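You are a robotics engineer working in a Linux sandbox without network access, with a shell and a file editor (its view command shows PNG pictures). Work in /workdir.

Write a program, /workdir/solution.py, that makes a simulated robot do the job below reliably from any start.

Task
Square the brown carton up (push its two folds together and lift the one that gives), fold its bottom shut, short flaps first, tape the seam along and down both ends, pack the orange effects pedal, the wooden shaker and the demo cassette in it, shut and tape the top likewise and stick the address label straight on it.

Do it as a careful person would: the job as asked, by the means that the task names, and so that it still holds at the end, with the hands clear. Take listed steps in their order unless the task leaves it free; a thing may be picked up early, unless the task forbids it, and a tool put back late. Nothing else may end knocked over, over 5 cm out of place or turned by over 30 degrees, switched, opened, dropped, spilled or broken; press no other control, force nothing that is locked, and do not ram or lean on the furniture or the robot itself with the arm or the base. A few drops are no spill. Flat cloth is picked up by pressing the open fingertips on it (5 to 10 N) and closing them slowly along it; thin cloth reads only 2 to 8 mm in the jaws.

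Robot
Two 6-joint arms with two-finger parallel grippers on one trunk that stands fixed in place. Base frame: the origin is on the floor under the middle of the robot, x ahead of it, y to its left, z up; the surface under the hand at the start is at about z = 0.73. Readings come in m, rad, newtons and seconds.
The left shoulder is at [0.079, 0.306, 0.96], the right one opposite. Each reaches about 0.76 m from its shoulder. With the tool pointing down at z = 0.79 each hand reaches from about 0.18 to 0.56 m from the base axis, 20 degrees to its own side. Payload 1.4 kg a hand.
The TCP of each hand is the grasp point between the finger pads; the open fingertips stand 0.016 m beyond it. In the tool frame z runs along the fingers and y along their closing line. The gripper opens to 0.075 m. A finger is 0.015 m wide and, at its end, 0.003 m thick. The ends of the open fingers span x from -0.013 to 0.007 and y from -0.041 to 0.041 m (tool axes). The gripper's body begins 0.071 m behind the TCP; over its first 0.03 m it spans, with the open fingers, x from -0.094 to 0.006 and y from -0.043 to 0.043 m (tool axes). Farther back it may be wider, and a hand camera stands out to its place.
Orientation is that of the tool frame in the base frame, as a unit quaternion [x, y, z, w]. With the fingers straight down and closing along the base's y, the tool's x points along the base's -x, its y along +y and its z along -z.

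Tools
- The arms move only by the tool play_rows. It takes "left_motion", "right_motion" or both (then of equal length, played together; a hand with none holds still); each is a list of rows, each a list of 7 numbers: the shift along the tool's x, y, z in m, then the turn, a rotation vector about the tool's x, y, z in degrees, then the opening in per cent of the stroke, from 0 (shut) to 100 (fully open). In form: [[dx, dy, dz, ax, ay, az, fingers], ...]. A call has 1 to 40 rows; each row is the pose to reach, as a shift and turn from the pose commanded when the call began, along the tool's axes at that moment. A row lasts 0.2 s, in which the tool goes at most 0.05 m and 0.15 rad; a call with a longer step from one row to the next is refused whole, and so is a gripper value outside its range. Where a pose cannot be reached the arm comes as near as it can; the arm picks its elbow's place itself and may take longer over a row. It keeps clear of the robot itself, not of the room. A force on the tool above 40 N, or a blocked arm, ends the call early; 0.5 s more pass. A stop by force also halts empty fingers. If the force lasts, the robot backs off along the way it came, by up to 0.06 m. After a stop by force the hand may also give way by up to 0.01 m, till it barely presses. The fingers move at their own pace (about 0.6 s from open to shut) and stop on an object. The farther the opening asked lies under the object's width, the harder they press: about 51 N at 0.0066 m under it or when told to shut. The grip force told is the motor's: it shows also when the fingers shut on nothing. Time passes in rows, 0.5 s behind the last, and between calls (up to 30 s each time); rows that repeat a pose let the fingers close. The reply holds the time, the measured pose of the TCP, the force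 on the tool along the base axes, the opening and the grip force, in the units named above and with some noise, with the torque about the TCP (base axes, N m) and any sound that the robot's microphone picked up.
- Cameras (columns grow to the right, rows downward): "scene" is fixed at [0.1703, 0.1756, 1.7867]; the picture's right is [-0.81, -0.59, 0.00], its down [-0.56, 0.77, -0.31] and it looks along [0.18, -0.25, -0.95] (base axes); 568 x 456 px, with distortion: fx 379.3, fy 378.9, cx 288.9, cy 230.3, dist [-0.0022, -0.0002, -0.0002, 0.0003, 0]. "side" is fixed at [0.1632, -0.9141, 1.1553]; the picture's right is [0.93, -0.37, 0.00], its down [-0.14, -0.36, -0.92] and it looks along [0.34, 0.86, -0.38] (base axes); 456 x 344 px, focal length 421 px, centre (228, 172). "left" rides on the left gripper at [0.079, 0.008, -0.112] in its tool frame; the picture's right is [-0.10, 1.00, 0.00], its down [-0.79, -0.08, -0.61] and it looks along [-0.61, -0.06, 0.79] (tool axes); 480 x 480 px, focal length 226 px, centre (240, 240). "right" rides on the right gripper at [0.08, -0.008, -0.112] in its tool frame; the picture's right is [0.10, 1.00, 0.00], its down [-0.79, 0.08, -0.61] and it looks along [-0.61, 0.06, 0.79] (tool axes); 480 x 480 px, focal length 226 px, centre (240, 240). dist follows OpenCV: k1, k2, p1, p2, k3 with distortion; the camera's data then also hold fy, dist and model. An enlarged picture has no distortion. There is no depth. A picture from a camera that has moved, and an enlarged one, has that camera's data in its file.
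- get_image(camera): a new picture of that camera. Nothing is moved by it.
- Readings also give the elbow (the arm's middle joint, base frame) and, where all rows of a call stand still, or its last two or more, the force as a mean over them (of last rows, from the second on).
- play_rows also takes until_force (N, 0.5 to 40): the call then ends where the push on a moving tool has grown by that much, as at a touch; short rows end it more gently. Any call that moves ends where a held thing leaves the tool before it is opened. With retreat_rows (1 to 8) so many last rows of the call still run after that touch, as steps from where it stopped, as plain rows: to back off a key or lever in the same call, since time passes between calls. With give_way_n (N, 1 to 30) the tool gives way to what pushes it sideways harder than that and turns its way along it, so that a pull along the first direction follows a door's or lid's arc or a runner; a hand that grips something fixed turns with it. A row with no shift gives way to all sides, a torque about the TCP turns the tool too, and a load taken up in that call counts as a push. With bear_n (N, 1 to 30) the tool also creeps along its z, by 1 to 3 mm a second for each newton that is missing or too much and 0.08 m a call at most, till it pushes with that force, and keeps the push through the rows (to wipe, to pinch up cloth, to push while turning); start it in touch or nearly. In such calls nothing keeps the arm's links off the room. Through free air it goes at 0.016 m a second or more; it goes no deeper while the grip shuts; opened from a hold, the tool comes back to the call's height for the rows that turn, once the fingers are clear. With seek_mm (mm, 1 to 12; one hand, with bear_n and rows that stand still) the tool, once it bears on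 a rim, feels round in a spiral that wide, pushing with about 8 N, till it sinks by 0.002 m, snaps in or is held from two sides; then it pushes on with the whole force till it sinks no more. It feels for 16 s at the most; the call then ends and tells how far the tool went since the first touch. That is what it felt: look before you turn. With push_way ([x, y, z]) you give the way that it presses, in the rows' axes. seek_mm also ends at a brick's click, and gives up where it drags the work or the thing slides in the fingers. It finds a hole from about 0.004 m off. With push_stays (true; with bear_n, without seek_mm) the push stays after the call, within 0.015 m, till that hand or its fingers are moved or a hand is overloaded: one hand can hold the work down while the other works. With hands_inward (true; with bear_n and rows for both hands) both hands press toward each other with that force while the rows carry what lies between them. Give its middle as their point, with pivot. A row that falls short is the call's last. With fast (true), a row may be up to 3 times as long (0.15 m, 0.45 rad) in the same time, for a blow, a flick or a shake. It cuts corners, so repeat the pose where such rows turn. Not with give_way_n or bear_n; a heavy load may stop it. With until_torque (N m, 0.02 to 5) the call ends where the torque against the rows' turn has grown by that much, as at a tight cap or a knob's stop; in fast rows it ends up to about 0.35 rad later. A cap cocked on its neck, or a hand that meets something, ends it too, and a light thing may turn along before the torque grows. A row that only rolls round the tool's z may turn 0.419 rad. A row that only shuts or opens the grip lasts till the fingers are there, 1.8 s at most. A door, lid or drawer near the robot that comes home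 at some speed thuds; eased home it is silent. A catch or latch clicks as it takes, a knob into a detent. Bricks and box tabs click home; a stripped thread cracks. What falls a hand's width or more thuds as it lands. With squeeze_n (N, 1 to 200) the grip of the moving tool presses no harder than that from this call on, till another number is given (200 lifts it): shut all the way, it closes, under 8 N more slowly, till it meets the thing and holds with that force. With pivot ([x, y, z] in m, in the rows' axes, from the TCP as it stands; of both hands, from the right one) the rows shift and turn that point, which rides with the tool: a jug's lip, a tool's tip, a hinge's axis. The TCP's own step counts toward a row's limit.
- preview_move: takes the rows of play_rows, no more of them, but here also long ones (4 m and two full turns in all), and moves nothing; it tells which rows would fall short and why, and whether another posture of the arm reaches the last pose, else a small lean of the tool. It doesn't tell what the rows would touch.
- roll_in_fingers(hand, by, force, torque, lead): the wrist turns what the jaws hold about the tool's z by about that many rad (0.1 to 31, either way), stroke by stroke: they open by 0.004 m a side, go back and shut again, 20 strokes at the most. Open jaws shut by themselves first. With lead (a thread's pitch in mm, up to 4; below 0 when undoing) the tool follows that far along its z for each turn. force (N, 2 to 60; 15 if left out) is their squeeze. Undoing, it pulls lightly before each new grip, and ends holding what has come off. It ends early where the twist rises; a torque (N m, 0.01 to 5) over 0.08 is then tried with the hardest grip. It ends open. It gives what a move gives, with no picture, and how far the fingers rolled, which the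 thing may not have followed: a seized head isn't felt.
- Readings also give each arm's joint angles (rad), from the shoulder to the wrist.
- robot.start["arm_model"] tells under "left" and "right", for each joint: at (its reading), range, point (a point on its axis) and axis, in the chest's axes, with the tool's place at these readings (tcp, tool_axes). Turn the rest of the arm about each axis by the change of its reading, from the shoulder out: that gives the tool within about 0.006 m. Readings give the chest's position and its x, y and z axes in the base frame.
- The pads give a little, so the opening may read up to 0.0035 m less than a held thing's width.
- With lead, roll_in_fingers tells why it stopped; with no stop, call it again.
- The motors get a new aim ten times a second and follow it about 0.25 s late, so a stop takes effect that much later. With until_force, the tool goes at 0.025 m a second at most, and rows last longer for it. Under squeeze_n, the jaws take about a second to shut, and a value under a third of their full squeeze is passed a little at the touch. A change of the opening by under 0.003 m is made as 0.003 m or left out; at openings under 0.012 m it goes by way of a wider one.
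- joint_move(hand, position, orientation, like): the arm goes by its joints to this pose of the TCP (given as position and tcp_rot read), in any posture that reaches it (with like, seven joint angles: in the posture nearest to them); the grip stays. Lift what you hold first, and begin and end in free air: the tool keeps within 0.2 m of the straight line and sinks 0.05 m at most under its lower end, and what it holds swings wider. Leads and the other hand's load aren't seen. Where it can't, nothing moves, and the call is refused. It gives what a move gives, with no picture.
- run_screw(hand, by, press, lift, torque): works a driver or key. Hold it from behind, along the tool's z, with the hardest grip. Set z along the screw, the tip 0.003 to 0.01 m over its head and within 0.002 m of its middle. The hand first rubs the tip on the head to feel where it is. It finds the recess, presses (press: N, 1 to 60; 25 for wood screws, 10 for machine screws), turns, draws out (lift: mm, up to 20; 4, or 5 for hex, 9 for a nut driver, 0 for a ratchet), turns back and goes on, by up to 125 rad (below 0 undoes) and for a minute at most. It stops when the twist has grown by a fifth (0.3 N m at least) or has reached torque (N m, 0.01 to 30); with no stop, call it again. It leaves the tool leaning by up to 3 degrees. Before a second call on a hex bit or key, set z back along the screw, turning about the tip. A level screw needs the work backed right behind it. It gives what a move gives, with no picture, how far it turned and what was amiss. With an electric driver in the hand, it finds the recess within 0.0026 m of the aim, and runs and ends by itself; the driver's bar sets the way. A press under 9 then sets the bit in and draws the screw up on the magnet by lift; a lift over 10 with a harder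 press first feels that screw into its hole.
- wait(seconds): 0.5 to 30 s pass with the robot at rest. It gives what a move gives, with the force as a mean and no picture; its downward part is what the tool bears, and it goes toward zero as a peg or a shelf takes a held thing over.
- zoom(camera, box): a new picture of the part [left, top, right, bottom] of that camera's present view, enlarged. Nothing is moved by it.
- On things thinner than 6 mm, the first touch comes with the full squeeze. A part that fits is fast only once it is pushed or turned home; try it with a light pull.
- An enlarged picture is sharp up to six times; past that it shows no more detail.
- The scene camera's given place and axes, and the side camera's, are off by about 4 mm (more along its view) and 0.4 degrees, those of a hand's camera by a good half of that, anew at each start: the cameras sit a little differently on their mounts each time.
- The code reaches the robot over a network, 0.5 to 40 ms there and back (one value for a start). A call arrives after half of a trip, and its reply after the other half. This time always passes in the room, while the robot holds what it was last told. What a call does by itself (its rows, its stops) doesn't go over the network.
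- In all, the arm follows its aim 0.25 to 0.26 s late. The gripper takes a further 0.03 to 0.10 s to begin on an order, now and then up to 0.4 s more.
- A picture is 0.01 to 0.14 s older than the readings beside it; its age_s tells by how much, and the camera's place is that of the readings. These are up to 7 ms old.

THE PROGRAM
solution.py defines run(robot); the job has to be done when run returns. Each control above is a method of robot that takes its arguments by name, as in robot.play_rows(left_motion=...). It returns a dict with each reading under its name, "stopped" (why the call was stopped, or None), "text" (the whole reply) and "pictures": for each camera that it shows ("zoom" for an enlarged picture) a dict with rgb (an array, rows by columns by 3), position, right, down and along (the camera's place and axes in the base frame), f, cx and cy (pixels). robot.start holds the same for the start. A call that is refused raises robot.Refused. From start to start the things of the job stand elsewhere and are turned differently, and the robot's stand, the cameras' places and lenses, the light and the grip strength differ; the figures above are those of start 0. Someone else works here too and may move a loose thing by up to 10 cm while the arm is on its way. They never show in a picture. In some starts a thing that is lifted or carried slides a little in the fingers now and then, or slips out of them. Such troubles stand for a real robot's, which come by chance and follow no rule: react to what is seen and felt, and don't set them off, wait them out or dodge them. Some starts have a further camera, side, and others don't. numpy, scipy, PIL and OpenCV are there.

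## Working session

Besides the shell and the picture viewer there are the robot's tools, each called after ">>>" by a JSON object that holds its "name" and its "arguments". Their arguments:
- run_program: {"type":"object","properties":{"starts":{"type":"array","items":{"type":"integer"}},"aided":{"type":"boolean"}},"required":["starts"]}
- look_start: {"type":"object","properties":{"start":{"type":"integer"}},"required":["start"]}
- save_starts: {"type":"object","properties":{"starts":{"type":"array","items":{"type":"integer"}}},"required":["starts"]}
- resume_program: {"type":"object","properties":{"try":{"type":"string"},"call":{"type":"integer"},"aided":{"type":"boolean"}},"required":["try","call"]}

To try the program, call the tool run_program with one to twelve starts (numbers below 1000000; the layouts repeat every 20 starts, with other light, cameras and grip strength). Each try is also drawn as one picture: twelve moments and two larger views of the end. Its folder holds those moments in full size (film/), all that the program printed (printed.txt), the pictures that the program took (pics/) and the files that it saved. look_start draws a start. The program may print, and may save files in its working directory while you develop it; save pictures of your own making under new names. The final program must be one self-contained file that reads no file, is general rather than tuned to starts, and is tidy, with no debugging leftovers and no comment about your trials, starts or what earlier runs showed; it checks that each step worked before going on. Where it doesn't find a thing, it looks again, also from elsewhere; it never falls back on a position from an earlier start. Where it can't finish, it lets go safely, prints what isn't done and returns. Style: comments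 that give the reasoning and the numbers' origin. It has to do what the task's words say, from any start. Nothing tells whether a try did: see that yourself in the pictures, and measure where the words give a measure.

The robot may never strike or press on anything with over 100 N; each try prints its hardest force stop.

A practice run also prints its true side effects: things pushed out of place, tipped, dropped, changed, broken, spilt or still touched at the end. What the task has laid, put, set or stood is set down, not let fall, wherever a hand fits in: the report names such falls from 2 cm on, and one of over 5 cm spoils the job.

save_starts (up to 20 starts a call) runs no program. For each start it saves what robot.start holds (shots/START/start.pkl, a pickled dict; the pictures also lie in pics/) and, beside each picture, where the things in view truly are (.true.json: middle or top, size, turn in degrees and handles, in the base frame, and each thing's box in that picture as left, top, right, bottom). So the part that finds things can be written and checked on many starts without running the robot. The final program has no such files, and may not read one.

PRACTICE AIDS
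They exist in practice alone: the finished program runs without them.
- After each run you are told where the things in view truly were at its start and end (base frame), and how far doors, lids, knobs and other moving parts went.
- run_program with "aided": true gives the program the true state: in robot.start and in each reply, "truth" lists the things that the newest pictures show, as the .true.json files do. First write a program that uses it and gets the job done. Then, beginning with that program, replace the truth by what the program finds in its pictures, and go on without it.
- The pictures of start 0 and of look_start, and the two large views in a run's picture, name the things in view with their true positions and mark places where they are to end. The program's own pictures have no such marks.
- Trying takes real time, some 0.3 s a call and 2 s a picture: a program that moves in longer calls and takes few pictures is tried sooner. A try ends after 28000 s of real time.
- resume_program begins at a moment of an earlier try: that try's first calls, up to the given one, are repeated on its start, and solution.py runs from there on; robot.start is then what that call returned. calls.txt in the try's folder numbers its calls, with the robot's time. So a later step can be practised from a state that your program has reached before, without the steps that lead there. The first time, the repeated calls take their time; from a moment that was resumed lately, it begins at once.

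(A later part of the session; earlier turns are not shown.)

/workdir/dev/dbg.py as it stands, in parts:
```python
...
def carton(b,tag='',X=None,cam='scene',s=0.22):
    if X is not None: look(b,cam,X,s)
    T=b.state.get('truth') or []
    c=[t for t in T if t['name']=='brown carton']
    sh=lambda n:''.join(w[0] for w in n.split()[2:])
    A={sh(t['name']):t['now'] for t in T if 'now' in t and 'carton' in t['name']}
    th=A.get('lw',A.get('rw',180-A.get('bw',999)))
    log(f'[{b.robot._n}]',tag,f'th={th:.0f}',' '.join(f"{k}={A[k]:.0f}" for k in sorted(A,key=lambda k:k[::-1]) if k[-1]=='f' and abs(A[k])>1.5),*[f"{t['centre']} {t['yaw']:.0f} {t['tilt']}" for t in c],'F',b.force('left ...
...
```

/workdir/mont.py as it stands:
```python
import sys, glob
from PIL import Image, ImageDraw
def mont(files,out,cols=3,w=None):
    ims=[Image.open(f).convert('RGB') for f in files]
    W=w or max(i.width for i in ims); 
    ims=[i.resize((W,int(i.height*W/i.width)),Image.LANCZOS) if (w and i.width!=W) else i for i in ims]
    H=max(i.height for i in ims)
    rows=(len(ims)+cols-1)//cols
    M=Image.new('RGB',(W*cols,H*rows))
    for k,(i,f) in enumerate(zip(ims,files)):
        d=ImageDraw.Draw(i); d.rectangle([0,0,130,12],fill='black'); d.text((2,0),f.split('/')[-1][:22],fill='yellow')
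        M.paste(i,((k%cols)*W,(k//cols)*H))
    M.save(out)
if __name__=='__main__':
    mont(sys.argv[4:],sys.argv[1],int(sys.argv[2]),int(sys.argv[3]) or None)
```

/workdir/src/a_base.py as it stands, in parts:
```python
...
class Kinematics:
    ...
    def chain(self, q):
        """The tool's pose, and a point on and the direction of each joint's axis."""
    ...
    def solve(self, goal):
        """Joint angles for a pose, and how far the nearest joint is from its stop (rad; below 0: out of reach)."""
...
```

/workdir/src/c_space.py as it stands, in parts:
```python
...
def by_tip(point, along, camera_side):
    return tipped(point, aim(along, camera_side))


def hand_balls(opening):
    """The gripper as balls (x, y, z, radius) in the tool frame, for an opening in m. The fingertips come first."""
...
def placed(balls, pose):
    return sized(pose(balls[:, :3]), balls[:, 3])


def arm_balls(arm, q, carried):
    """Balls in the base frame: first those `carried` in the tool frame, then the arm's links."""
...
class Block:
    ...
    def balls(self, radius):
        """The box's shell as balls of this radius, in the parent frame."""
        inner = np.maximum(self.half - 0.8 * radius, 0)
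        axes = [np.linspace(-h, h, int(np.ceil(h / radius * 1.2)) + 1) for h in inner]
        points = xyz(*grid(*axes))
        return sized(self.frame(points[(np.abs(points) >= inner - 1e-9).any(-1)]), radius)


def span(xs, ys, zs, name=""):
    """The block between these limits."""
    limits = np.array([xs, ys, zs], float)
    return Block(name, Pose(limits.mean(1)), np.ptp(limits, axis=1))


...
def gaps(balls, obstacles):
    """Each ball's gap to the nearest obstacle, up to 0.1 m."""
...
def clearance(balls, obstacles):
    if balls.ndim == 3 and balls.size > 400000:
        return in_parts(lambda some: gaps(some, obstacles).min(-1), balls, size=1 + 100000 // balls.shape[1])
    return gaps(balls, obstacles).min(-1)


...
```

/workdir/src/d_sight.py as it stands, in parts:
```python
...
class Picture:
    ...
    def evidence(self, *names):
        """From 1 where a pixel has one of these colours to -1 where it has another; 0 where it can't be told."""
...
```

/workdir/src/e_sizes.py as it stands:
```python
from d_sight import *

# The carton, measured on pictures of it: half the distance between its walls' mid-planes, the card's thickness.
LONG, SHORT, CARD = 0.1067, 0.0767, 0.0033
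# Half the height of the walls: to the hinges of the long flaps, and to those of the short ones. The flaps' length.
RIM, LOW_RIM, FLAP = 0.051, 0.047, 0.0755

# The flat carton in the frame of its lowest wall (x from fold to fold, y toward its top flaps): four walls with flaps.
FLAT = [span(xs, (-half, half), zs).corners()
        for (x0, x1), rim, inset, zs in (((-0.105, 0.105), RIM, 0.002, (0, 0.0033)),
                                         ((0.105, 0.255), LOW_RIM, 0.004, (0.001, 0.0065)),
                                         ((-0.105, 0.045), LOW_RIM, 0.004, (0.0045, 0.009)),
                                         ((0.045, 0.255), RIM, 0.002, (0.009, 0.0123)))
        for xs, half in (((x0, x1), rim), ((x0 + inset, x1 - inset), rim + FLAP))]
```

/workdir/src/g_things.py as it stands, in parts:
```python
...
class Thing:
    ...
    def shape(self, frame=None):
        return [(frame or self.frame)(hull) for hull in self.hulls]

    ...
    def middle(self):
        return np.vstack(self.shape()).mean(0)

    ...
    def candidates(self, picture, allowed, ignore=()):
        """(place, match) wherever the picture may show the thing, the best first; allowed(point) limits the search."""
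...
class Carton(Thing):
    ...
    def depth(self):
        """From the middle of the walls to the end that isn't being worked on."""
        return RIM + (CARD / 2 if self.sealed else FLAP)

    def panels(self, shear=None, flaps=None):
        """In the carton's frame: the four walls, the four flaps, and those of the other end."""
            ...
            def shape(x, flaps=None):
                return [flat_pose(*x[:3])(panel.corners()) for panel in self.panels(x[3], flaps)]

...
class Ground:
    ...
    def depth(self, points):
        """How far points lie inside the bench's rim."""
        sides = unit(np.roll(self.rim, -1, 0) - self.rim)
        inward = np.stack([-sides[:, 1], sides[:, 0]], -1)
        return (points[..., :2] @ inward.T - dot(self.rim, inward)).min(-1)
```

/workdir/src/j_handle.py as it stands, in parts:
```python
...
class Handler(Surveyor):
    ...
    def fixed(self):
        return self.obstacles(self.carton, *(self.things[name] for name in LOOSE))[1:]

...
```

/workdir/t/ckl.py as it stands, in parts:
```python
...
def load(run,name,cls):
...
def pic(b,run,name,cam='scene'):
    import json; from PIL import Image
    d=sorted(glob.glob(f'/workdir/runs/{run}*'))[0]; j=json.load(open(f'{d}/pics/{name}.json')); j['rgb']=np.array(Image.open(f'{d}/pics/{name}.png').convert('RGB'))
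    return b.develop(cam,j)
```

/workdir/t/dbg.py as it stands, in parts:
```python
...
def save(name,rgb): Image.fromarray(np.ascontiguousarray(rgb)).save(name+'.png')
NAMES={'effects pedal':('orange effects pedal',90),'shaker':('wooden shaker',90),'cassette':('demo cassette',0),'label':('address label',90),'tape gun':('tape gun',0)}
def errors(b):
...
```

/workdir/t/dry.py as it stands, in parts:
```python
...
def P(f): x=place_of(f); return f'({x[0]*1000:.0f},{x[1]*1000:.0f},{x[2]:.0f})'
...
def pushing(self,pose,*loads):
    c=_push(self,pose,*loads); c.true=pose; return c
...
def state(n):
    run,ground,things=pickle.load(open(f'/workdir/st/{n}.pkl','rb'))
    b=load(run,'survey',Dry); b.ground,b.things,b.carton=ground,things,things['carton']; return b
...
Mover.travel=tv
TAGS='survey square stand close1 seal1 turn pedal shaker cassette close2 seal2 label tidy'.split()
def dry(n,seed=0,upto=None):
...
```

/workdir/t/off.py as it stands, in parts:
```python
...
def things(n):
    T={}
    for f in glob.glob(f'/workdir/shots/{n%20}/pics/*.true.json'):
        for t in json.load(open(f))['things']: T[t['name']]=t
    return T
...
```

```bash
cd /workdir; cat src/b_body.py; sed -n 100,220p src/a_base.py
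```

```text
from a_base import *

# Each hand's camera in its tool frame, from the robot's description.
CAMERA = {hand: Pose((0.0795, 0.008 * side, -0.112), aim(vec(-0.61, -0.06 * side, 0.79), vec(-0.1 * side, 1, 0)))
          for hand, side in zip(HANDS, (1, -1))}


class View:
    """A picture with its camera: maps between pixels and the base frame."""

    def __init__(self, data, correction=Pose()):
        self.rgb = np.ascontiguousarray(data["rgb"])
        self.size = vec(*self.rgb.shape[1::-1])
        self.given = Pose(data["position"], aim(data["along"], np.array(data["right"], float)))
        self.pose = correction * self.given
        self.f = vec(data["f"], data.get("fy", data["f"]))
        self.c = vec(data["cx"], data["cy"])
        self.dist = np.array(data.get("dist", np.zeros(5)), float)

    def pixel(self, points):
        d = (points - self.pose.p) @ self.pose.R
        xy = d[..., :2] / np.maximum(d[..., 2:], 1e-3)
        if self.dist.any():
            k1, k2, p1, p2, k3 = self.dist
            x, y = xy[..., 0], xy[..., 1]
            r2 = np.minimum(x * x + y * y, 1.5)
            radial = 1 + r2 * (k1 + r2 * (k2 + r2 * k3))
            xy = np.stack([x * radial + 2 * p1 * x * y + p2 * (r2 + 2 * x * x),
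                           y * radial + p1 * (r2 + 2 * y * y) + 2 * p2 * x * y], -1)
        return xy * self.f + self.c - 0.5

    def ray(self, pixels):
        xy = (np.asarray(pixels, float) + 0.5 - self.c) / self.f
        if self.dist.any():
            xy = cv2.undistortPoints(xy.reshape(-1, 1, 2), np.eye(3), self.dist).reshape(xy.shape)
        return np.concatenate([xy, np.ones_like(xy[..., :1])], -1) @ self.pose.R.T

    def hit(self, pixels, z):
        """Where the pixels' rays meet the level z."""
        d = self.ray(pixels)
        return self.pose.p + d * ((z - self.pose.p[2]) / d[..., 2:])


class Body:
    """The robot's controls in absolute, corrected poses. Keeps track of the commanded pose of each hand.

    `read` is each arm as its motors tell it, `arm` as it truly is; they are alike until the calibration.
    """

    def __init__(self, robot):
        self.robot = robot
        self.state = dict(robot.start)
        chest = Pose(self.state["chest position"], np.array(self.state["chest axes"]).T)
        self.read = {h: Kinematics(robot.start["arm_model"][h], chest) for h in HANDS}
        self.arm = dict(self.read)
        self.mounts = {camera: Pose() for camera in HANDS + ("scene",)}  # how each camera is off
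        self.cmd = {h: self.pose(h) for h in HANDS}
        self.grip = {h: 0.075 for h in HANDS}

    def call(self, name, **arguments):
        reply = getattr(self.robot, name)(**arguments)
        self.state.update(reply)
        return reply

    def joints(self, hand):
        return np.array(self.state[hand + "_joint angles"])[Kinematics.REAL]

    def correction(self, hand, q, mount=Pose()):
        """The motion from where the tool (or what is mounted on it) is read at these angles to where it is."""
        return self.arm[hand].chain(q)[0] * mount * self.read[hand].chain(q)[0].inv()

    def pose(self, hand):
        told = Pose(self.state[hand + "_position"], Rotation.from_quat(self.state[hand + "_tcp_rot"]).as_matrix())
        return self.correction(hand, self.joints(hand)) * told

    def force(self, hand):
        return np.array(self.state[hand + "_force"])

    def width(self, hand):
        return self.state[hand + "_grip_width"]

    def view(self, camera, data):
        mount = self.mounts[camera]
        return View(data, self.correction(camera, self.joints(camera), mount) if camera in HANDS else mount)

    def wait(self, seconds=0.5):
        self.call("wait", seconds=seconds)

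    def move(self, paths, speed=0.15, spin=35.0, hold=0, **options):
        """Lead the hands through their lists of poses (m/s, degrees/s); both keep in step.

        A number in a list is a new opening in m. Returns why the move was stopped, or None.
        """
        paths = {h: list(p) if isinstance(p, (list, tuple)) else [p] for h, p in paths.items()}
        now = {h: (self.cmd[h], self.grip[h]) for h in paths}
        rows = []
        for k in range(max(len(p) for p in paths.values())):
            goal, count = dict(now), 1
            for h, path in paths.items():
                if k < len(path) and isinstance(path[k], Pose):
                    goal[h] = (path[k], now[h][1])
                    far, angle = now[h][0].gap(path[k])
                    # A row lasts 0.2 s and may go 0.05 m and 0.15 rad, of which the correction may take a little.
                    count = max(count, int(np.ceil(max(far / min(0.2 * speed, 0.045),
                                                       angle / min(0.2 * spin * DEG, 0.135)) - 1e-6)))
                elif k < len(path):
                    goal[h] = (now[h][0], float(np.clip(path[k], 0, 0.075)))
            rows += [{h: (now[h][0].toward(goal[h][0], i / count), goal[h][1]) for h in paths}
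                     for i in range(1, count + 1)]
            now = goal
        rows += [now] * hold
        for first in range(0, len(rows), 40):
            stopped = self.play(rows[first:first + 40], options)
            if stopped:
                return stopped
        return None

    def glide(self, paths, **options):
        """A move that nothing should stop."""
        stopped = self.move(paths, **options)
        if stopped:
            raise (Slipped if "held thing" in stopped else Failed)(f"a move was stopped: {stopped}")

    def motions(self, rows):
        """Rows of {hand: (pose, opening)} as the robot takes them."""
        motions = {}
        for h in rows[0]:
            poses = Pose.stack([self.cmd[h]] + [row[h][0] for row in rows])
            told = self.correction(h, self.arm[h].solve(poses)[0]).inv() * poses
            steps = told[0].inv() * told[1:]
            openings = [row[h][1] / 0.00075 for row in rows]
            motions[h + "_motion"] = np.column_stack([steps.p, rotvec(steps.R) / DEG, np.clip(openings, 0, 100)]).tolist()
        return motions

    def allowed(self, paths):
        """Whether the robot would let the hands go through these equally long lists of poses."""
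        rows = [{h: (pose, self.grip[h]) for h, pose in zip(paths, poses)} for poses in zip(*paths.values())]
        return "fall short" not in self.robot.preview_move(**self.motions(rows))["text"]

    def play(self, rows, options):
        """Play up to 40 rows, and work out where the robot's commands have been left."""
        before = {h: self.pose(h) for h in HANDS}
        reply = self.call("play_rows", **self.motions(rows), **options)
        stopped = reply["stopped"]
        found = re.search(r"row (\d+)", stopped or "")
        last = min(int(found.group(1)), len(rows)) if found else len(rows)
        if stopped and "now the measured one" in reply["text"]:
            self.cmd = {h: self.pose(h) if h in rows[0] else before[h] for h in HANDS}
            self.grip.update({h: opening for h, (_, opening) in rows[last - 1].items()})
            return stopped
        for h in rows[0]:
            way, self.grip[h] = [self.cmd[h]] + [row[h][0] for row in rows], rows[last - 1][h][1]
            short = re.search(h + r" hand out of reach[^:]*: row ([\d, ]+) \(row \d+: the arm would meet[^;]*; short by ([\d.]+)", reply["text"])
            missed = [int(row) for row in short.group(1).split(",")] if short else []
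            if stopped:
                # The command is left on the stopped row's line, as far along as the tool got.
                k, line = last, way[last].p - way[last - 1].p
                share = np.clip((self.pose(h).p - way[k - 1].p) @ line / max(line @ line, 1e-8), -3, 1)
            elif last in missed:
                # Keeping clear of the robot itself, it stays behind on the first row that it couldn't finish.
                k = min(row for row in missed if set(range(row, last)) <= set(missed))
                share = max(1 - float(short.group(2)) / max(way[k - 1].gap(way[k])[0], 1e-4), 0) * (k == missed[0])
            else:
                k, share = last, 1.0
            self.cmd[h] = way[k] if share == 1 else way[k - 1].toward(way[k], float(share))
        return stopped
    def inv(self):
        back = self.R.swapaxes(-1, -2)
        return Pose(-(back @ self.p[..., None])[..., 0], back)

    def moved(self, shift):
        return Pose(self.p + shift, self.R)

    def turned(self, axis, degrees, about=None):
        about = self.p if about is None else about
        R = turn(axis, degrees)
        return Pose(about + R @ (self.p - about), R @ self.R)

    def toward(self, other, share):
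        part = Rotation.from_rotvec(share * rotvec(other.R @ self.R.T)).as_matrix()
        return Pose(self.p + share * (other.p - self.p), part @ self.R)

    def gap(self, other):
        """Distance (m) and angle (rad) to another pose."""
        return np.linalg.norm(other.p - self.p, axis=-1), np.linalg.norm(rotvec(other.R @ self.R.T), axis=-1)


def flat_pose(x, y, degrees):
    return Pose(xyz(x, y, BENCH), turn(UP, degrees))


def slight(error, about):
    """The motion by a shift and a rotation vector (six numbers) about a point."""
    return Pose(about + error[:3], Rotation.from_rotvec(error[3:]).as_matrix()) * Pose(-about)


def aim(along, camera_side):
    """Tool axes with the fingers along `along` and the camera (tool x) toward `camera_side`."""
    z = unit(along)
    x = unit(camera_side - z * dot(camera_side, z)[..., None])
    return np.stack([x, np.cross(z, x), z + 0 * x], -1)


def grid(*axes):
    """Every combination of these values, as one array for each."""
    return [values.ravel() for values in np.meshgrid(*map(np.atleast_1d, axes), indexing="ij")]


class Kinematics:
    """One arm's geometry, read from robot.start["arm_model"], for its six real joints.

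    The arm is a yaw joint, three pitch joints in one plane, a wrist yaw and a roll,
    so a pose can be solved in closed form. All methods take stacks too.
    """

    REAL = [0, 1, 3, 4, 5, 6]
    STIFFNESS = vec(80, 80, 80, 10, 10, 10)  # N m/rad: reported joint torque over joint lag

    def __init__(self, model, chest):
        self.zero = np.array(model["at"])[self.REAL]
        self.low, self.high = np.array(model["range"])[self.REAL].T
        self.points = chest(np.array(model["point"])[self.REAL])
        self.axes = unit(np.array(model["axis"])[self.REAL] @ chest.R.T)
        self.tool = chest * Pose(model["tcp"], Rotation.from_matrix(np.array(model["tool_axes"]).T).as_matrix())
        base, shoulder, elbow, pitch, yaw, roll = self.points
        self.base = vec(base[0], base[1], shoulder[2])
        self.mirror = np.sign(self.axes[0, 2])
        self.offset = np.linalg.norm(shoulder - self.base)
        self.upper, self.fore = np.linalg.norm(elbow - shoulder), np.linalg.norm(pitch - elbow)
        outward = np.cross(self.axes[1], UP)
        self.crank = np.arctan2((pitch - elbow) @ outward, (pitch - elbow)[2]) - self.zero[1] - self.zero[2]
        wrist = roll + self.axes[5] * ((yaw - roll) @ self.axes[5])
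        self.link = np.linalg.norm(wrist - pitch)
        self.wrist = self.tool.inv()(wrist)
        self.offsets, self.mount = np.zeros(6), Pose()

    def corrected(self, error):
        """This arm with its joints' zeros off by error[:6] and its base moved by error[6:]."""
        arm = copy.copy(self)
        arm.offsets, arm.mount = error[:6], slight(error[6:], self.base)
        return arm

    def chain(self, q):
        """The tool's pose, and a point on and the direction of each joint's axis."""
        angles = (np.asarray(q) + self.offsets - self.zero) / DEG
        none = 0 * angles[..., :1]
        frame = Pose(self.mount.p + none, self.mount.R + none[..., None])
        points, axes = [], []
        for i, (point, axis) in enumerate(zip(self.points, self.axes)):
            points.append(frame(point))
            axes.append(frame.R @ axis)
            R = frame.R @ turn(axis, angles[..., i])
            frame = Pose(points[-1] - R @ point, R)
        return frame * self.tool, np.stack(points, -2), np.stack(axes, -2)

    def solve(self, goal):
        """Joint angles for a pose, and how far the nearest joint is from its stop (rad; below 0: out of reach)."""
        goal = self.mount.inv() * goal
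        w = goal(self.wrist) - self.base
        radius = np.hypot(w[..., 0], w[..., 1])
        out, side = heading(bearing(w)), heading(bearing(w) + 90)
        x, z = goal.R[..., 0], goal.R[..., 2]
        pitch = np.arctan2(dot(z, out), z[..., 2]) % (2 * np.pi)
        r, h = radius - self.offset - self.link * np.sin(pitch), w[..., 2] - self.link * np.cos(pitch)
        reach = np.hypot(r, h)
        cosine = (reach ** 2 - self.upper ** 2 - self.fore ** 2) / (2 * self.upper * self.fore)
        bend = np.arccos(np.clip(cosine, -1, 1))
        shoulder = np.arctan2(r, h) - np.arctan2(self.fore * np.sin(bend), self.upper + self.fore * np.cos(bend))
        elbow = bend - self.crank
        normal = out * np.cos(pitch)[..., None] - UP * np.sin(pitch)[..., None]
        q = np.stack([self.mirror * bearing(w) * DEG, shoulder, elbow, pitch - shoulder - elbow,
                      np.arccos(np.clip(self.mirror * dot(z, side), -1, 1)),
                      self.mirror * np.arctan2(dot(np.cross(normal, x), z), dot(normal, x))], -1) - self.offsets
        # A stretched elbow counts as a stop too: 0.3 rad of bend is 6 mm short of full reach.
        stretch = np.where(cosine < 1, bend - 0.3, -0.3 - 5 * (reach - self.upper - self.fore))
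        return q, np.minimum(np.minimum(q - self.low, self.high - q).min(-1), stretch)

    def pushing(self, pose, *loads):
        """The command that leaves the soft joints at `pose` while they exert each (force, point) of `loads`."""
        q = self.solve(pose)[0]
        reached, points, axes = self.chain(q)
        torque = sum(dot(np.cross(axes, at[..., None, :] - points), force[..., None, :]) for force, at in loads)
        return self.chain(q + torque / self.STIFFNESS)[0] * reached.inv() * pose

    def strength(self, pose):
        """How hard the fingers can press down at a pose."""
        return 10 * LAG / np.linalg.norm(self.pushing(pose, (-10 * UP, pose.p)).p - pose.p, axis=-1)
```

```bash
cd /workdir; tail -25 runs/100_start4/printed.txt | cut -c1-300; cat > t/p19.py <<'EOT'
from dry import *
for run,style,at in (('100_start4',(0.4,0.9,-1),0.004),('100_start11',(0.4,0.6,-1),0.004)):
    b=load(run,'square',Dry); home=b.carton.frame; print(P(home))
    for st in (style,(0.7,)+style[1:],(1.0,)+style[1:]):
        pose=home*by_tip(xyz(-0.111,at,0.003),xyz(st[0],st[1],-1),xyz(0,st[2],0))
        arm=b.arm['left']; q,m=arm.solve(pose)
        C=np.array([(arm.pushing(pose,(f,pose(0,0,TIP)))(0,0,TIP)-pose(0,0,TIP)) for f in np.eye(3)*0.1])*1e4
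        _,pts,ax=arm.chain(q); J=np.vstack([np.cross(ax,pose.p-pts).T,ax.T])
        print(st,np.round(pose.p,3),np.round(pose.R[:,2],2),np.round(q,2),round(m,2),'C mm/N',np.round(np.linalg.eigvalsh((C+C.T)/2),2),'Czz',round(C[2,2],2),'Kzz',np.round(np.linalg.inv(C)[2,2],2),'sv',np.round(np.linalg.svd(J)[1][-1],3))
        B=arm_balls(arm,q,hand_balls(0.0)); bar=span((-0.2,0.16),(-0.412,0.412),(0.79,0.843))
        print('   bench',np.round(np.sort(gaps(B,[BENCH_TOP]))[[0,8,16,24]],3),'bar',round(float(clearance(B,[bar])),3))
EOT
cd t; python3 p19.py
```

```text
(382,-119,-95)
(0.4, 0.9, -1) [ 0.385 -0.004  0.744] [ 0.62 -0.34 -0.71] [ 0.75  0.67  2.22 -0.5   1.75  0.79] 0.84 C mm/N [ 0.54  6.13 12.67] Czz 5.78 Kzz 1.08 sv 0.166
   bench [-0.     0.016  0.027  0.036] bar 0.059
(0.7, 0.9, -1) [ 0.386 -0.001  0.744] [ 0.55 -0.51 -0.66] [ 0.65  0.71  2.29 -0.7   1.5   0.85] 0.77 C mm/N [ 0.5   6.08 12.3 ] Czz 6.3 Kzz 1.04 sv 0.167
   bench [-0.     0.015  0.023  0.032] bar 0.064
(1.0, 0.9, -1) [0.387 0.001 0.743] [ 0.49 -0.64 -0.6 ] [ 0.56  0.79  2.3  -0.84  1.29  0.91] 0.7 C mm/N [ 0.56  5.94 11.37] Czz 6.33 Kzz 0.82 sv 0.165
   bench [0.    0.013 0.019 0.027] bar 0.07Traceback (most recent call last):
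  File "/workdir/t/p19.py", line 3, in <module>
    b=load(run,'square',Dry); home=b.carton.frame; print(P(home))
  File "/workdir/t/ckl.py", line 6, in load
    k=[l.split() for l in open(d+'/marks.txt') if l.split()[0]==name][-1][2]
      ~~~~~~~~~~~~~~~~~~~~~~~~~~~~~~~~~~~~~~~~~~~~~~~~~~~~~~~~~~~~~~~^^^^
IndexError: list index out of range
```

```bash
cd /workdir; grep -n "self.land(" src/*.py; ls runs/100_start2/pics | sed -n 1,200p | tr '\n' ' ' | cut -c1-900; echo; python3 mont.py v/a.png 4 1400 runs/100_start2/pics/07[3-6]_*.png runs/100_start11/pics/099_*.png runs/100_start11/pics/100_*.png runs/100_start11/pics/101_*.png runs/100_start11/pics/102_*.png
```

```text
src/k_open.py:79:                height = self.land(hand, pose)
000_left.json 000_left.png 000_right.json 000_right.png 000_scene.json 000_scene.png 000_side.json 000_side.png 005_scene.json 005_scene.png 006_scene.json 006_scene.png 007_zoom.json 007_zoom.png 008_zoom.json 008_zoom.png 012_left.json 012_left.png 016_left.json 016_left.png 020_left.json 020_left.png 024_left.json 024_left.png 028_left.json 028_left.png 031_left.json 031_left.png 037_right.json 037_right.png 041_right.json 041_right.png 045_right.json 045_right.png 048_right.json 048_right.png 052_right.json 052_right.png 056_right.json 056_right.png 058_zoom.json 058_zoom.png 059_zoom.json 059_zoom.png 060_zoom.json 060_zoom.png 061_scene.json 061_scene.png 062_zoom.json 062_zoom.png 063_zoom.json 063_zoom.png 064_scene.json 064_scene.png 065_zoom.json 065_zoom.png 066_zoom.json 066_zoom.png 067_scene.json 067_scene.png 068_zoom.json 068_zoom.png 069_zoom.json 069_zoom.png 070_scene.
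Traceback (most recent call last):
  File "/workdir/mont.py", line 15, in <module>
    mont(sys.argv[4:],sys.argv[1],int(sys.argv[2]),int(sys.argv[3]) or None)
    ~~~~^^^^^^^^^^^^^^^^^^^^^^^^^^^^^^^^^^^^^^^^^^^^^^^^^^^^^^^^^^^^^^^^^^^^
  File "/workdir/mont.py", line 4, in mont
    ims=[Image.open(f).convert('RGB') for f in files]
         ~~~~~~~~~~^^^
FileNotFoundError: [Errno 2] No such file or directory: 'runs/100_start11/pics/101_*.png'
```

View /workdir/v/a.png

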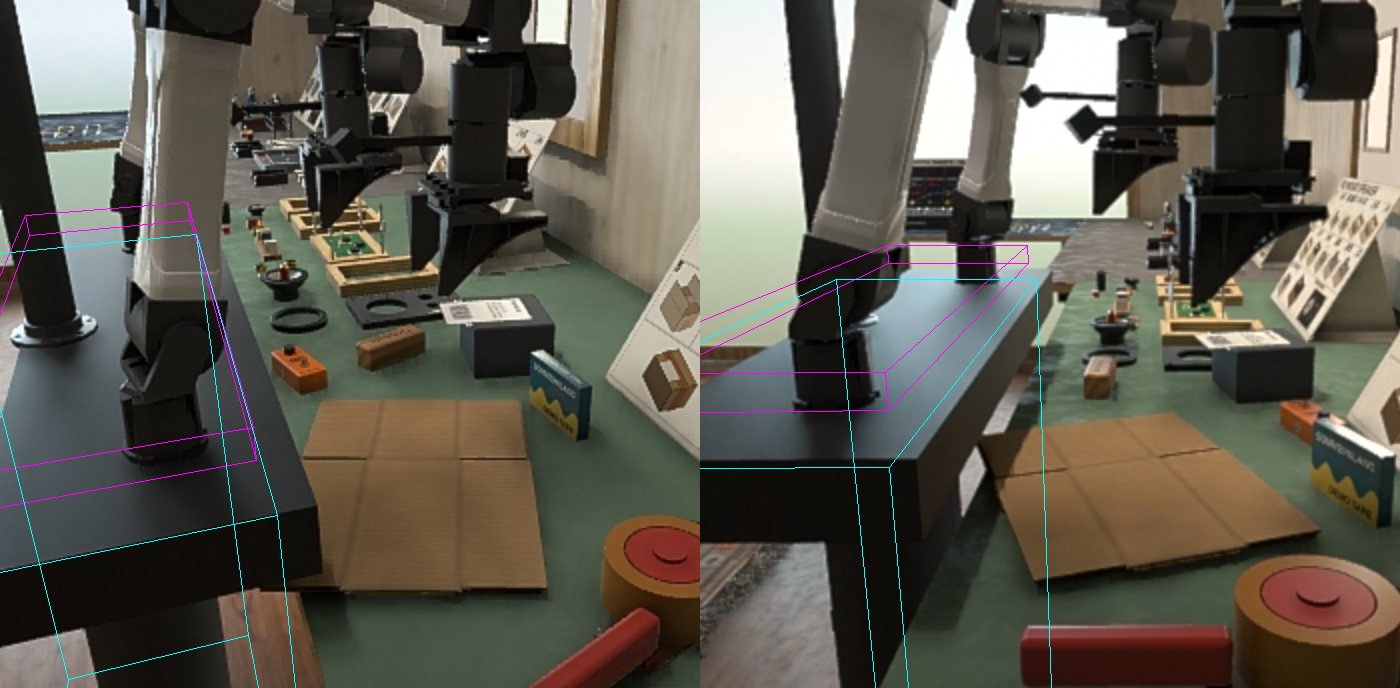

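```bash
cd /workdir; ls runs/100_start11/pics | grep png | sed -n '38,50p' | tr '\n' ' '; python3 mont.py v/a.png 3 400 runs/100_start2/pics/07[3-6]_*.png runs/100_start11/pics/099_*.png runs/100_start11/pics/100_*.png; cat src/f_look.py | sed -n 1,110p
```

```text
076_zoom.png 077_scene.png 079_zoom.png 085_right.png 099_zoom.png 100_zoom.png 102_scene.png 103_zoom.png 104_zoom.png 105_zoom.png 106_zoom.png 107_zoom.png 108_zoom.png from e_sizes import *

EDGES = [(i, j) for i in range(8) for j in range(i) if np.abs(CUBE[i] - CUBE[j]).sum() == 2]


def sample(image, pixels):
    return ndimage.map_coordinates(image, pixels.T[::-1], order=1, mode="nearest")


def outline(view, boxes):
    """Points, 6 mm apart, on those edges of the boxes that make up their outline in this view."""
    points = np.vstack([np.linspace(box[i], box[j], int(np.linalg.norm(box[i] - box[j]) / 0.006) + 2)[1:-1]
                        for box in boxes for i, j in EDGES])
    pixels = view.pixel(points)
    seen = ((pixels > 3) & (pixels < view.size - 4)).all(1)
    inside = cv2.erode(silhouette(view, boxes, 2), np.ones((3, 3), np.uint8))
    column, row = (2 * pixels[seen] + 0.5).round().astype(int).T
    return points[seen][inside[row, column] == 0]


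def border_map(picture):
    """The view, each pixel's signed distance from the border between card and bench, and where that means something."""
    card, bench = (ndimage.binary_opening(picture.evidence(name) > 0) for name in ("card", "bench"))
    distance = ndimage.distance_transform_edt(~card) - ndimage.distance_transform_edt(~bench)
    known = ndimage.binary_erosion(ndimage.binary_closing(card | bench, iterations=2), iterations=3)
    return picture.view, cv2.GaussianBlur(distance, (0, 0), 0.8), known.astype(np.float32)


class Looker(Mover):
    """A body with eyes: takes pictures, gets out of their way and calibrates itself."""

    def __init__(self, robot):
        super().__init__(robot)
        self.lens = {camera: robot.start["pictures"][camera] for camera in self.mounts}
        self.first = {h: self.joints(h) for h in HANDS}
        self.tints = {}

    def expected(self, camera):
        """The view that a camera has just now (with an old picture in it)."""
        view = View(self.lens[camera], self.mounts[camera])
        if camera in HANDS:
            view.pose = self.pose(camera) * self.mounts[camera] * CAMERA[camera]
        return view

    def shoot(self, camera, points=None):
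        """A camera's picture as it comes; with `points`, of the part that holds them, enlarged."""
        if points is None:
            return self.call("get_image", camera=camera)["pictures"][camera]
        view = self.expected(camera)
        pixels = np.clip(view.pixel(points), 20, view.size - 20)
        box = np.r_[pixels.min(0) - 20, pixels.max(0) + 20]
        return self.call("zoom", camera=camera, box=box.tolist())["pictures"]["zoom"]

    def develop(self, camera, data):
        """A picture that was taken with the arms where they are now, ready for use."""
        view = self.view(camera, data)
        hulls = [block.corners() for block in self.trunk[:1]]
        for h in HANDS:
            parts = robot_hulls(self.arm[h], self.joints(h), self.width(h))
            hulls += parts[:3] if h == camera else parts
        ahead = [hull[(hull - view.pose.p) @ view.pose.R[:, 2] > 0.01] for hull in hulls]
        if camera not in self.tints:
            self.tints[camera] = bench_tint(view.rgb)
        return Picture(view, self.tints[camera], silhouette(view, [hull for hull in ahead if len(hull)]))

    def look(self, camera="scene", points=None):
        return self.develop(camera, self.shoot(camera, points))

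    def sight_lines(self, points):
        """The scene camera's lines of sight to these points, as an obstacle."""
        eye = self.expected("scene").pose.p
        along = np.arange(0, 0.62, 0.03)[:, None, None]
        return Cloud("view", sized((points + along * unit(eye - points)).reshape(-1, 3), 0.01))

    def park(self, hand, obstacles, points=None):
        """Draw a hand back beside its shoulder, where it hides the least of `points` from the scene camera."""
        arm, side = self.arm[hand], 1 if hand == "left" else -1
        poses = Pose.stack([by_tip(arm.base + r * heading(side * azimuth) + rise * UP,
                                   sin(lean) * heading(side * azimuth) - cos(lean) * UP, -heading(side * (azimuth + roll)))
                            for r, lean in ((0.17, 20), (0.22, 25), (0.27, 45), (0.33, 60)) for rise in (0.02, 0.07)
                            for azimuth in (0, 20, 40, 60, 80) for roll in (-45, 0, 45)])
        q = arm.solve(poses)[0]
        score = np.minimum(self.ease(hand, poses, list(obstacles) + [self.other(hand)]), 0.8)
        score -= 0.03 * np.linalg.norm(q - self.joints(hand), axis=1)
        if points is not None:
            score += 10 * np.minimum(clearance(arm_balls(arm, q, self.carried(hand)), [self.sight_lines(points)]), 0.02)
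        self.travel(hand, poses[int(score.argmax())], obstacles)

    def clear_view(self, points, obstacles, hands=HANDS):
        """Park the hands that stand between the scene camera and these points."""
        for h in hands:
            if clearance(arm_balls(self.arm[h], self.joints(h), self.carried(h)), [self.sight_lines(points)]) < 0.01:
                self.park(h, obstacles, points)

    def showing(self, hand, point, obstacles):
        """Poses that show a point to the hand's camera, and their ease."""
        axes = orientations(80)
        camera = Pose(R=axes) * CAMERA[hand]
        # The fingers cover the lower part of the picture, so the point goes a little above its middle.
        line = unit(camera.R[..., 2] - 0.3 * camera.R[..., 1])
        poses = Pose(np.vstack([point - far * line - camera.p for far in (0.25, 0.33)]), np.vstack([axes, axes]))
        poses = poses[np.tile(camera.R[:, 2, 2], 2) < -0.5]
        return poses, self.ease(hand, poses, list(obstacles) + [self.other(hand)], (), 0.0)

    def viewpoints(self, hand, point, obstacles, count):
        """Some of those poses, with the joints' angles as unlike as can be."""
        poses, ease = self.showing(hand, point, obstacles)
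        poses = poses[ease >= min(0.6, np.sort(ease)[-count])]
        q = self.arm[hand].solve(poses)[0]
        chosen = [0]
```

View /workdir/v/a.png

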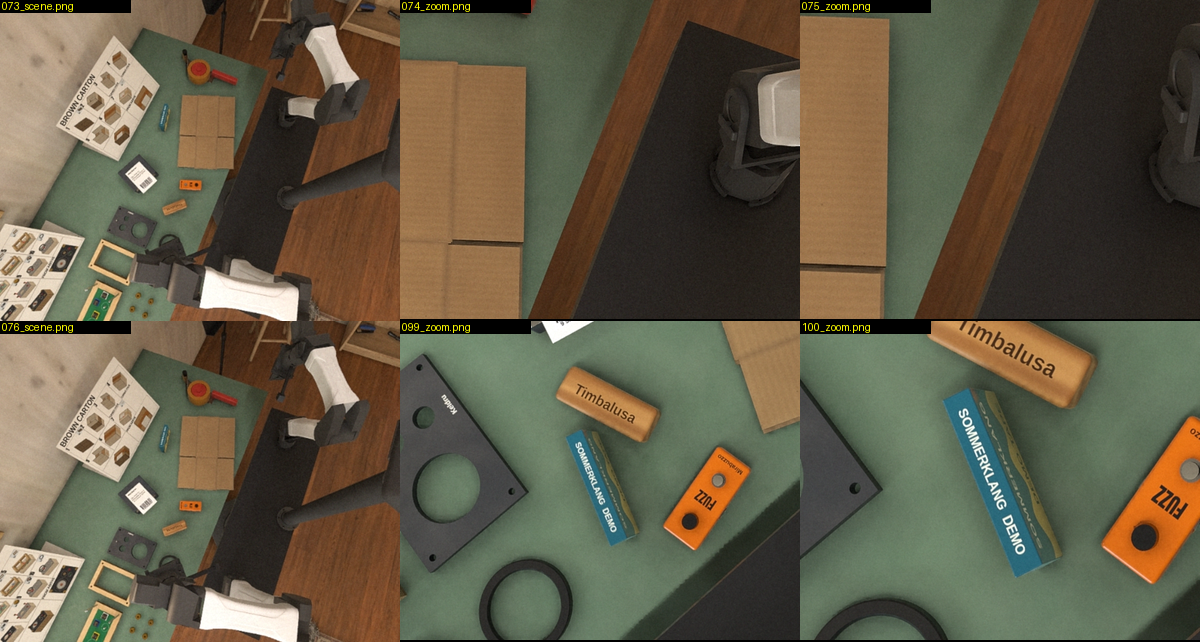

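```bash
cd /workdir; cat src/d_sight.py; cat > t/p19.py <<'EOT'
from dry import *
for n in range(20):
    b=state(n); c=b.carton
    bar=span((-0.2,0.16),(-0.412,0.412),(0.79,0.843))
    l=copy.copy(c); l.stance='lying'
    sweep=np.vstack([p.balls(0.006) for s in (10,20,30,45,60,75,92) for p in l.panels(s)])
    print(n,P(c.frame),'bar',round(1000*float(clearance(placed(sweep,c.frame),[bar]))),'fixed',round(1000*float(clearance(placed(sweep,c.frame),b.fixed()))),{k[-6:]:round(1000*float(b.ground.depth(t.middle()))) for k,t in b.things.items()},round(1000*float(b.ground.depth(b.things['tape gun'].shape()[0].mean(0)))))
b=load('100_start11','survey',Dry)
t=b.things['cassette']; t.frame=None
for name in ('099_zoom','100_zoom'):
    p=pic(b,'100_start11',name); print(t.candidates(p,lambda p:True), t.fit([p],(0.3,0.12,-15)))
e=t.evidence(p,[]); cv2.imwrite('/workdir/v/a.png',np.uint8(np.clip(128+100*e,0,255)))
EOT
cd t; python3 p19.py
```

```text
from c_space import *

# Colours as (log R/G, log B/G) less those of the green bench top, which takes out each camera's cast.
TINTS = {"bench": (0, 0), "grey": (0.2, 0.12), "card": (0.41, -0.18), "wood": (0.54, -0.33), "tape": (0.66, -0.76),
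         "orange": (0.87, -1.25), "red": (1.25, -0.03), "blue": (-0.5, 0.28), "yellow": (0.33, -0.58)}
COLD = ("bench", "grey", "blue")


def log_colour(rgb):
    logs = np.log(cv2.GaussianBlur(rgb.astype(np.float32), (0, 0), 0.8) + 4)
    return logs[..., [0, 2]] - logs[..., 1:2], logs[..., 1]


def bench_tint(rgb):
    """The bench's colour in a picture of bench and card: where both of them are frequent."""
    tint = log_colour(rgb)[0].reshape(-1, 2)
    bins = np.arange(-0.5, 0.11, 0.01)
    counts = [ndimage.gaussian_filter(np.histogram2d(*(tint - TINTS[name]).T, bins=[bins, bins])[0], 2)
              for name in ("bench", "card")]
    return bins[list(np.unravel_index((counts[0] * counts[1]).argmax(), counts[0].shape))] + 0.005


def silhouette(view, hulls, scale=1):
    """The picture's mask of a union of convex bodies."""
    mask = np.zeros((scale * view.size[::-1]).astype(int), np.uint8)
    pixels = np.clip(((view.pixel(np.concatenate(hulls)) + 0.5) * scale - 0.5) * 16, -1e5, 1e5).round().astype(np.int32)
    first = 0
    for hull in hulls:
        cv2.fillConvexPoly(mask, cv2.convexHull(pixels[first:first + len(hull)]), 1, shift=4)
        first += len(hull)
    return mask


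def robot_hulls(arm, q, opening):
    """An arm as convex bodies with 4 mm to spare: two fingers, the gripper's parts, the links."""
    own = hand_balls(opening)
    balls, finger = arm_balls(arm, q, own), np.arange(48)
    parts = [finger[own[finger, 1] < 0], finger[own[finger, 1] > 0], np.r_[48:60], np.r_[60:63], np.r_[63:68],
             np.r_[68:75], np.r_[68, 75, 76], np.r_[62, 74, 77, 78]]
    rays = unit(np.vstack([CUBE, np.eye(3), -np.eye(3)]))
    return [(balls[part, None, :3] + (1.1 * balls[part, None, 3:] + 0.004) * rays).reshape(-1, 3) for part in parts]


class Picture:
    """A view with its colours sorted out. `hidden` marks what the robot itself covers."""

    def __init__(self, view, bench, hidden):
        self.view, self.hidden = view, hidden > 0
        tint, self.light = log_colour(view.rgb)
        self.far = {name: np.linalg.norm(tint - np.float32(bench + colour), axis=-1) for name, colour in TINTS.items()}
        bench = self.light[self.far["bench"] < 0.1]
        self.light -= np.median(bench if len(bench) else self.light)
        # Under a grey level of 12 the colour is noise; from 30 on it is sound.
        # What is grey and darker than the bench may be a part of the robot, and so tells nothing.
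        murky = (self.far["grey"] < 0.17) & (self.light < -0.3)
        self.trust = np.clip((view.rgb[..., 1] - 12.0) / 18, 0, 1) * ~self.hidden * ~murky

    def evidence(self, *names):
        """From 1 where a pixel has one of these colours to -1 where it has another; 0 where it can't be told."""
        if names[-1] == "white":
            # Paper is 0.45 to 0.8 lighter than the bench in log terms; other grey things here are darker than it.
            white = np.minimum(self.evidence("grey"), np.clip((self.light - 0.1) * 5, -1, 1)) * ~self.hidden
            return np.where(white > 0, white, self.evidence(*names[:-1])) if names[:-1] else white
        own = np.min([self.far[name] for name in names], 0)
        other = np.min([far for name, far in self.far.items() if name not in names], 0)
        evidence = np.clip(2 * (other - own) / (other + own), -1, 1) * self.trust
        if names[0] not in COLD:
            # Shade and sheen turn one warm colour into another, so those speak only weakly against each other.
            evidence[(evidence < 0) & (other < np.min([self.far[name] for name in COLD], 0))] *= 0.15
        return evidence.astype(np.float32)


def covered(view, evidence, hulls):
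    return float(np.vdot(evidence, silhouette(view, hulls).astype(np.float32)))


def best_fit(score, start, steps, rounds=3):
    """The parameters near `start` with the highest score; `steps` are their likely errors."""
    x, steps = np.array(start, float), np.array(steps, float)
    for size in 0.35 ** np.arange(rounds):
        simplex = np.vstack([0 * x, np.eye(len(x))]) - 1 / (len(x) + 1)
        simplex[0] = 0
        found = optimize.minimize(lambda d: -score(x + d * steps * size), 0 * x, method="Nelder-Mead",
                                  options=dict(initial_simplex=simplex, xatol=0.06, fatol=1e9, maxfev=60 * len(x)))
        x = x + found.x * steps * size
    return x


def agreement(view, evidence, hulls):
    """How well a shape matches, from 0 to 1: it has the colour inside its outline and lacks it just outside.

    A shape with less than half of its outline in sight matches the less for it.
    """
    inside = silhouette(view, hulls)
    width = int(np.clip(np.sqrt(inside.sum()) / 15, 1, 8))
    near, far = (cv2.dilate(inside, np.ones((2 * k + 1,) * 2, np.uint8)) for k in (1, 1 + width))
    inner, outer = evidence[inside > 0], evidence[far > near]
    whole = cv2.convexHull(view.pixel(np.concatenate(hulls)).astype(np.float32))
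    share = np.count_nonzero(outer) / (cv2.arcLength(whole, True) * width + 1)
    within, without = (np.maximum(part, 0).sum() / (np.abs(part).sum() + 1) for part in (inner, outer))
    return float(within - without) * min(1.0, share / 0.5)


def blobs(mask, least):
    """The pixels (column, row) of each patch of at least so many, the largest first."""
    count, labels, stats, _ = cv2.connectedComponentsWithStats(mask.astype(np.uint8))
    order = sorted(range(1, count), key=lambda i: -stats[i, cv2.CC_STAT_AREA])
    return [np.argwhere(labels == i)[:, ::-1] for i in order if stats[i, cv2.CC_STAT_AREA] >= least]
0 (433,-218,-70) bar 100 fixed 68 {'carton': 213, ' pedal': 147, 'ssette': 299, 'pe gun': 184, 'label': 347, 'shaker': 196} 190
1 (368,-126,-85) bar 75 fixed 93 {'carton': 128, ' pedal': 241, 'ssette': 345, 'pe gun': 155, 'label': 291, 'shaker': 83} 160
2 (336,-115,-70) bar 22 fixed 82 {'carton': 161, ' pedal': 131, 'ssette': 334, 'pe gun': 153, 'label': 325, 'shaker': 155} 156
3 (423,-184,-90) bar 100 fixed 70 {'carton': 178, ' pedal': 218, 'ssette': 333, 'pe gun': 191, 'label': 335, 'shaker': 220} 199
4 (395,-47,-96) bar 82 fixed 68 {'carton': 137, ' pedal': 193, 'ssette': 331, 'pe gun': 186, 'label': 323, 'shaker': 75} 195
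5 (474,-85,-90) bar 100 fixed 63 {'carton': 174, ' pedal': 36, 'ssette': 332, 'pe gun': 135, 'label': 299, 'shaker': 164} 141
6 (387,-151,-118) bar 3 fixed 80 {'carton': 152, ' pedal': 83, 'ssette': 340, 'pe gun': 171, 'label': 273, 'shaker': 101} 180
7 (393,-221,-75) bar 86 fixed 73 {'carton': 211, ' pedal': 56, 'ssette': 304, 'pe gun': 151, 'label': 294, 'shaker': 172} 153
8 (376,-85,-90) bar 88 fixed 64 {'carton': 171, ' pedal': 102, 'ssette': 335, 'pe gun': 139, 'label': 296, 'shaker': 323} 146
9 (376,-187,-90) bar 88 fixed 64 {'carton': 174, ' pedal': 333, 'ssette': 332, 'pe gun': 139, 'label': 300, 'shaker': 165} 145
10 (396,-131,-78) bar 93 fixed 87 {'carton': 115, ' pedal': 105, 'ssette': 291, 'pe gun': 143, 'label': 329, 'shaker': 177} 146
11 (322,-176,-111) bar -24 fixed 54 {'carton': 130, ' pedal': 64, 'ssette': 337, 'pe gun': 193, 'label': 318, 'shaker': 198} 202
12 (478,-8,-123) bar 78 fixed -2 {'carton': 208, ' pedal': 314, 'ssette': 313, 'pe gun': 159, 'label': 216, 'shaker': 68} 163
13 (272,-122,-71) bar -31 fixed 75 {'carton': 140, ' pedal': 326, 'ssette': 326, 'pe gun': 156, 'label': 265, 'shaker': 100} 159
14 (331,-183,-80) bar 30 fixed 34 {'carton': 184, ' pedal': 104, 'ssette': 324, 'pe gun': 102, 'label': 317, 'shaker': 221} 107
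15 (399,-60,-85) bar 100 fixed 79 {'carton': 156, ' pedal': 213, 'ssette': 299, 'pe gun': 143, 'label': 328, 'shaker': 72} 150
16 (290,-271,-58) bar -31 fixed 54 {'carton': 175, ' pedal': 206, 'ssette': 337, 'pe gun': 176, 'label': 311, 'shaker': 45} 183
17 (372,-141,-90) bar 84 fixed 63 {'carton': 172, ' pedal': 144, 'ssette': 334, 'pe gun': 136, 'label': 297, 'shaker': 85} 143
18 (453,-70,-86) bar 100 fixed 74 {'carton': 204, ' pedal': 140, 'ssette': 326, 'pe gun': 165, 'label': 283, 'shaker': 203} 170
19 (402,-104,-94) bar 97 fixed 67 {'carton': 194, ' pedal': 138, 'ssette': 262, 'pe gun': 147, 'label': 319, 'shaker': 191} 152
[(array([  0.3026,   0.1152, 166.7329]), 0.5561237931251526), (array([  0.3026,   0.1152, 346.7329]), 0.5561237931251526)] (array([  0.3032,   0.1156, -12.8357]), 0.5530239939689636)
[(array([  0.3022,   0.1149, 165.8256]), 0.5885312557220459), (array([  0.3022,   0.1149, 345.8256]), 0.5885312557220459)] (array([  0.3031,   0.116 , -12.7579]), 0.5800038576126099)
```

```bash
cd /workdir; for d in runs/0[6-9]* runs/100*; do [ -f $d/log.txt ] && grep -H -n -E "Slipped|not in the hand|LOST|lost" $d/log.txt | head -2 | cut -c1-220; done; cat t/dbg.py | head -80
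```

```text
runs/090_start5/log.txt:120:    raise (Slipped if "held thing" in stopped else Failed)(f"a move was stopped: {stopped}")
runs/090_start5/log.txt:121:a_base.Slipped: a move was stopped: stopped in row 5 (right hand): the held thing left the tool; the commanded pose is now the measured one
runs/093_start4/log.txt:146:    raise (Slipped if "held thing" in stopped else Failed)(f"a move was stopped: {stopped}")
runs/097_start9/log.txt:208:    self.lost(hand)
runs/097_start9/log.txt:210:  File "/workdir/src/j_handle.py", line 334, in lost
import pickle, os, json, glob, types, traceback, time
from h_survey import *
from PIL import Image
np.set_printoptions(precision=4,suppress=True,linewidth=200)
_log=None
def log(*a):
    global _log
    if _log is None: _log=open('log.txt','a')
    print(*a,file=_log); _log.flush()
import builtins; builtins.log=log
OFF=[0]; TRUTH={}; SHOTS=[]
def now(b): return f"[{OFF[0]+b.robot._n-1} t={b.state['t']:.0f}]"
def st(b,h,tag=''):
    P=b.pose(h); e=P.p-b.cmd[h].p
    log(now(b),f"{tag} {h}: tip",np.round(P(0,0,TIP)*1000).astype(int),'lag',np.round(e*1000).astype(int),'F',b.force(h),'w',b.width(h))
def carton_truth(b):
    T=b.state.get('truth') or []
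    c=[t for t in T if t['name']=='brown carton']
    sh=lambda n:''.join(w[0] for w in n.split()[2:])
    A={sh(t['name']):t['now'] for t in T if 'now' in t and 'carton' in t['name']}
    th=A.get('lw',A.get('rw',180-A.get('bw',999)))
    return f'th={th:.0f} '+' '.join(f"{k}={A[k]:.0f}" for k in sorted(A,key=lambda k:k[::-1]) if k[-1]=='f' and abs(A[k])>1.5)+' '+' '.join(f"{t['centre']} {t['yaw']:.0f} {t['tilt']}" for t in c)
builtins.st=st; builtins.now=now; builtins.carton_truth=carton_truth
def peek(b,tag='',X=None,r=0.22,cam='side'):
    """a picture for my own eyes, and the carton's true state"""
    P=b.robot.start.get('pictures',{}) if not hasattr(b,'allcams') else b.allcams
    if cam not in P: cam='scene'
    X=b.things['carton'].middle() if X is None else X
    v=View(P[cam]); u=v.pixel(X); k=r*v.f[0]/v.pose.inv()(X)[2]
    try:
        r=b.call('zoom',camera=cam,box=np.clip([u[0]-k,u[1]-k*.8,u[0]+k,u[1]+k*.8],0,np.r_[v.size,v.size]).tolist())
        n=OFF[0]+b.robot._n-1; save(f'pk{n:03d}',r['pictures']['zoom']['rgb']); open('peeks.txt','a').write(f'{n:03d} {tag}\n')
    except b.robot.Refused as e: log('zoom refused')
    log(now(b),'peek',tag,carton_truth(b))
builtins.peek=peek
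_call=Body.call
def _spy(self,name,**a):
    r=_call(self,name,**a)
    for t in r.get('truth') or []: TRUTH[t['name']]=t
    if r.get('stopped'): log(now(self),"  !!",r['stopped'][:110])
    if name=='play_rows' and not r.get('stopped') and re.search('short|near as|clear of',r['text']): log(now(self),'  !!',[l[:200] for l in r['text'].split('\n') if re.search('short|near as|clear of',l)])
    H=[l for l in r.get('text','').split('\n') if 'sound' in l or 'microphone' in l]
    if H: log(now(self),'  !! heard:',H)
    return r
Body.call=_spy
_dev=Looker.develop
def _develop(self,camera,data):
    p=_dev(self,camera,data); self.last=p; return p
Looker.develop=_develop
def keep(name,obj): pickle.dump(obj,open(name+'.pkl','wb'))
def drawn(view,hulls,im=None,col=(255,0,255)):
    im=view.rgb.copy() if im is None else im
    for h in hulls: cv2.polylines(im,[cv2.convexHull((view.pixel(h).clip(-5e3,5e3)*16).round().astype(np.int32))],True,col,1,cv2.LINE_AA,4)
    return im
def save(name,rgb): Image.fromarray(np.ascontiguousarray(rgb)).save(name+'.png')
NAMES={'effects pedal':('orange effects pedal',90),'shaker':('wooden shaker',90),'cassette':('demo cassette',0),'label':('address label',90),'tape gun':('tape gun',0)}
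def errors(b):
    out=[]
    for k,(v,o) in NAMES.items():
        t=b.things[k]; x=[t for n,t in TRUTH.items() if v in n and 'centre' in t]
        if x and t.frame is not None: out.append(f"{k[:3]} {np.round((t.frame.p[:2]-x[0]['centre'][:2])*1000)} {wrap(bearing(t.frame.R[:,0])-x[0]['yaw']-o,180):.1f}")
    log('errors',*out)
def key(state): return '%.2f_%.4f_%.4f'%(state['t'],sum(state['left_position']),sum(state['right_position']))
def stages(robot,cls,steps):
    """steps: list of (name, function(b))"""
    done=None
    if robot.start['t']>0:
        num=lambda k: np.array([float(x) for x in k.split('_')])
        far=lambda f: np.abs((num(os.path.basename(f)[:-4])-num(key(robot.start)))*(1,300,300)).sum()
        f=min(glob.glob('/workdir/ck/*.pkl'),key=far); log('resume',f,key(robot.start))
        d,start,done,OFF[0]=pickle.load(open(f,'rb'))
        b=cls(types.SimpleNamespace(start=start)); b.__dict__.update(d); b.robot=robot
        if not all(hasattr(z,"name") and z.name!="work" for z in b.zone): b.zone=[]
        b.state.update({k:v for k,v in robot.start.items() if k!='pictures'})
    else:
        start=dict(robot.start); b=cls(robot); b.allcams=start['pictures']
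    names=[n for n,_ in steps]
    for name,s in steps[names.index(done)+1 if done else 0:]:
        t0=time.time()
        try: s(b)
```

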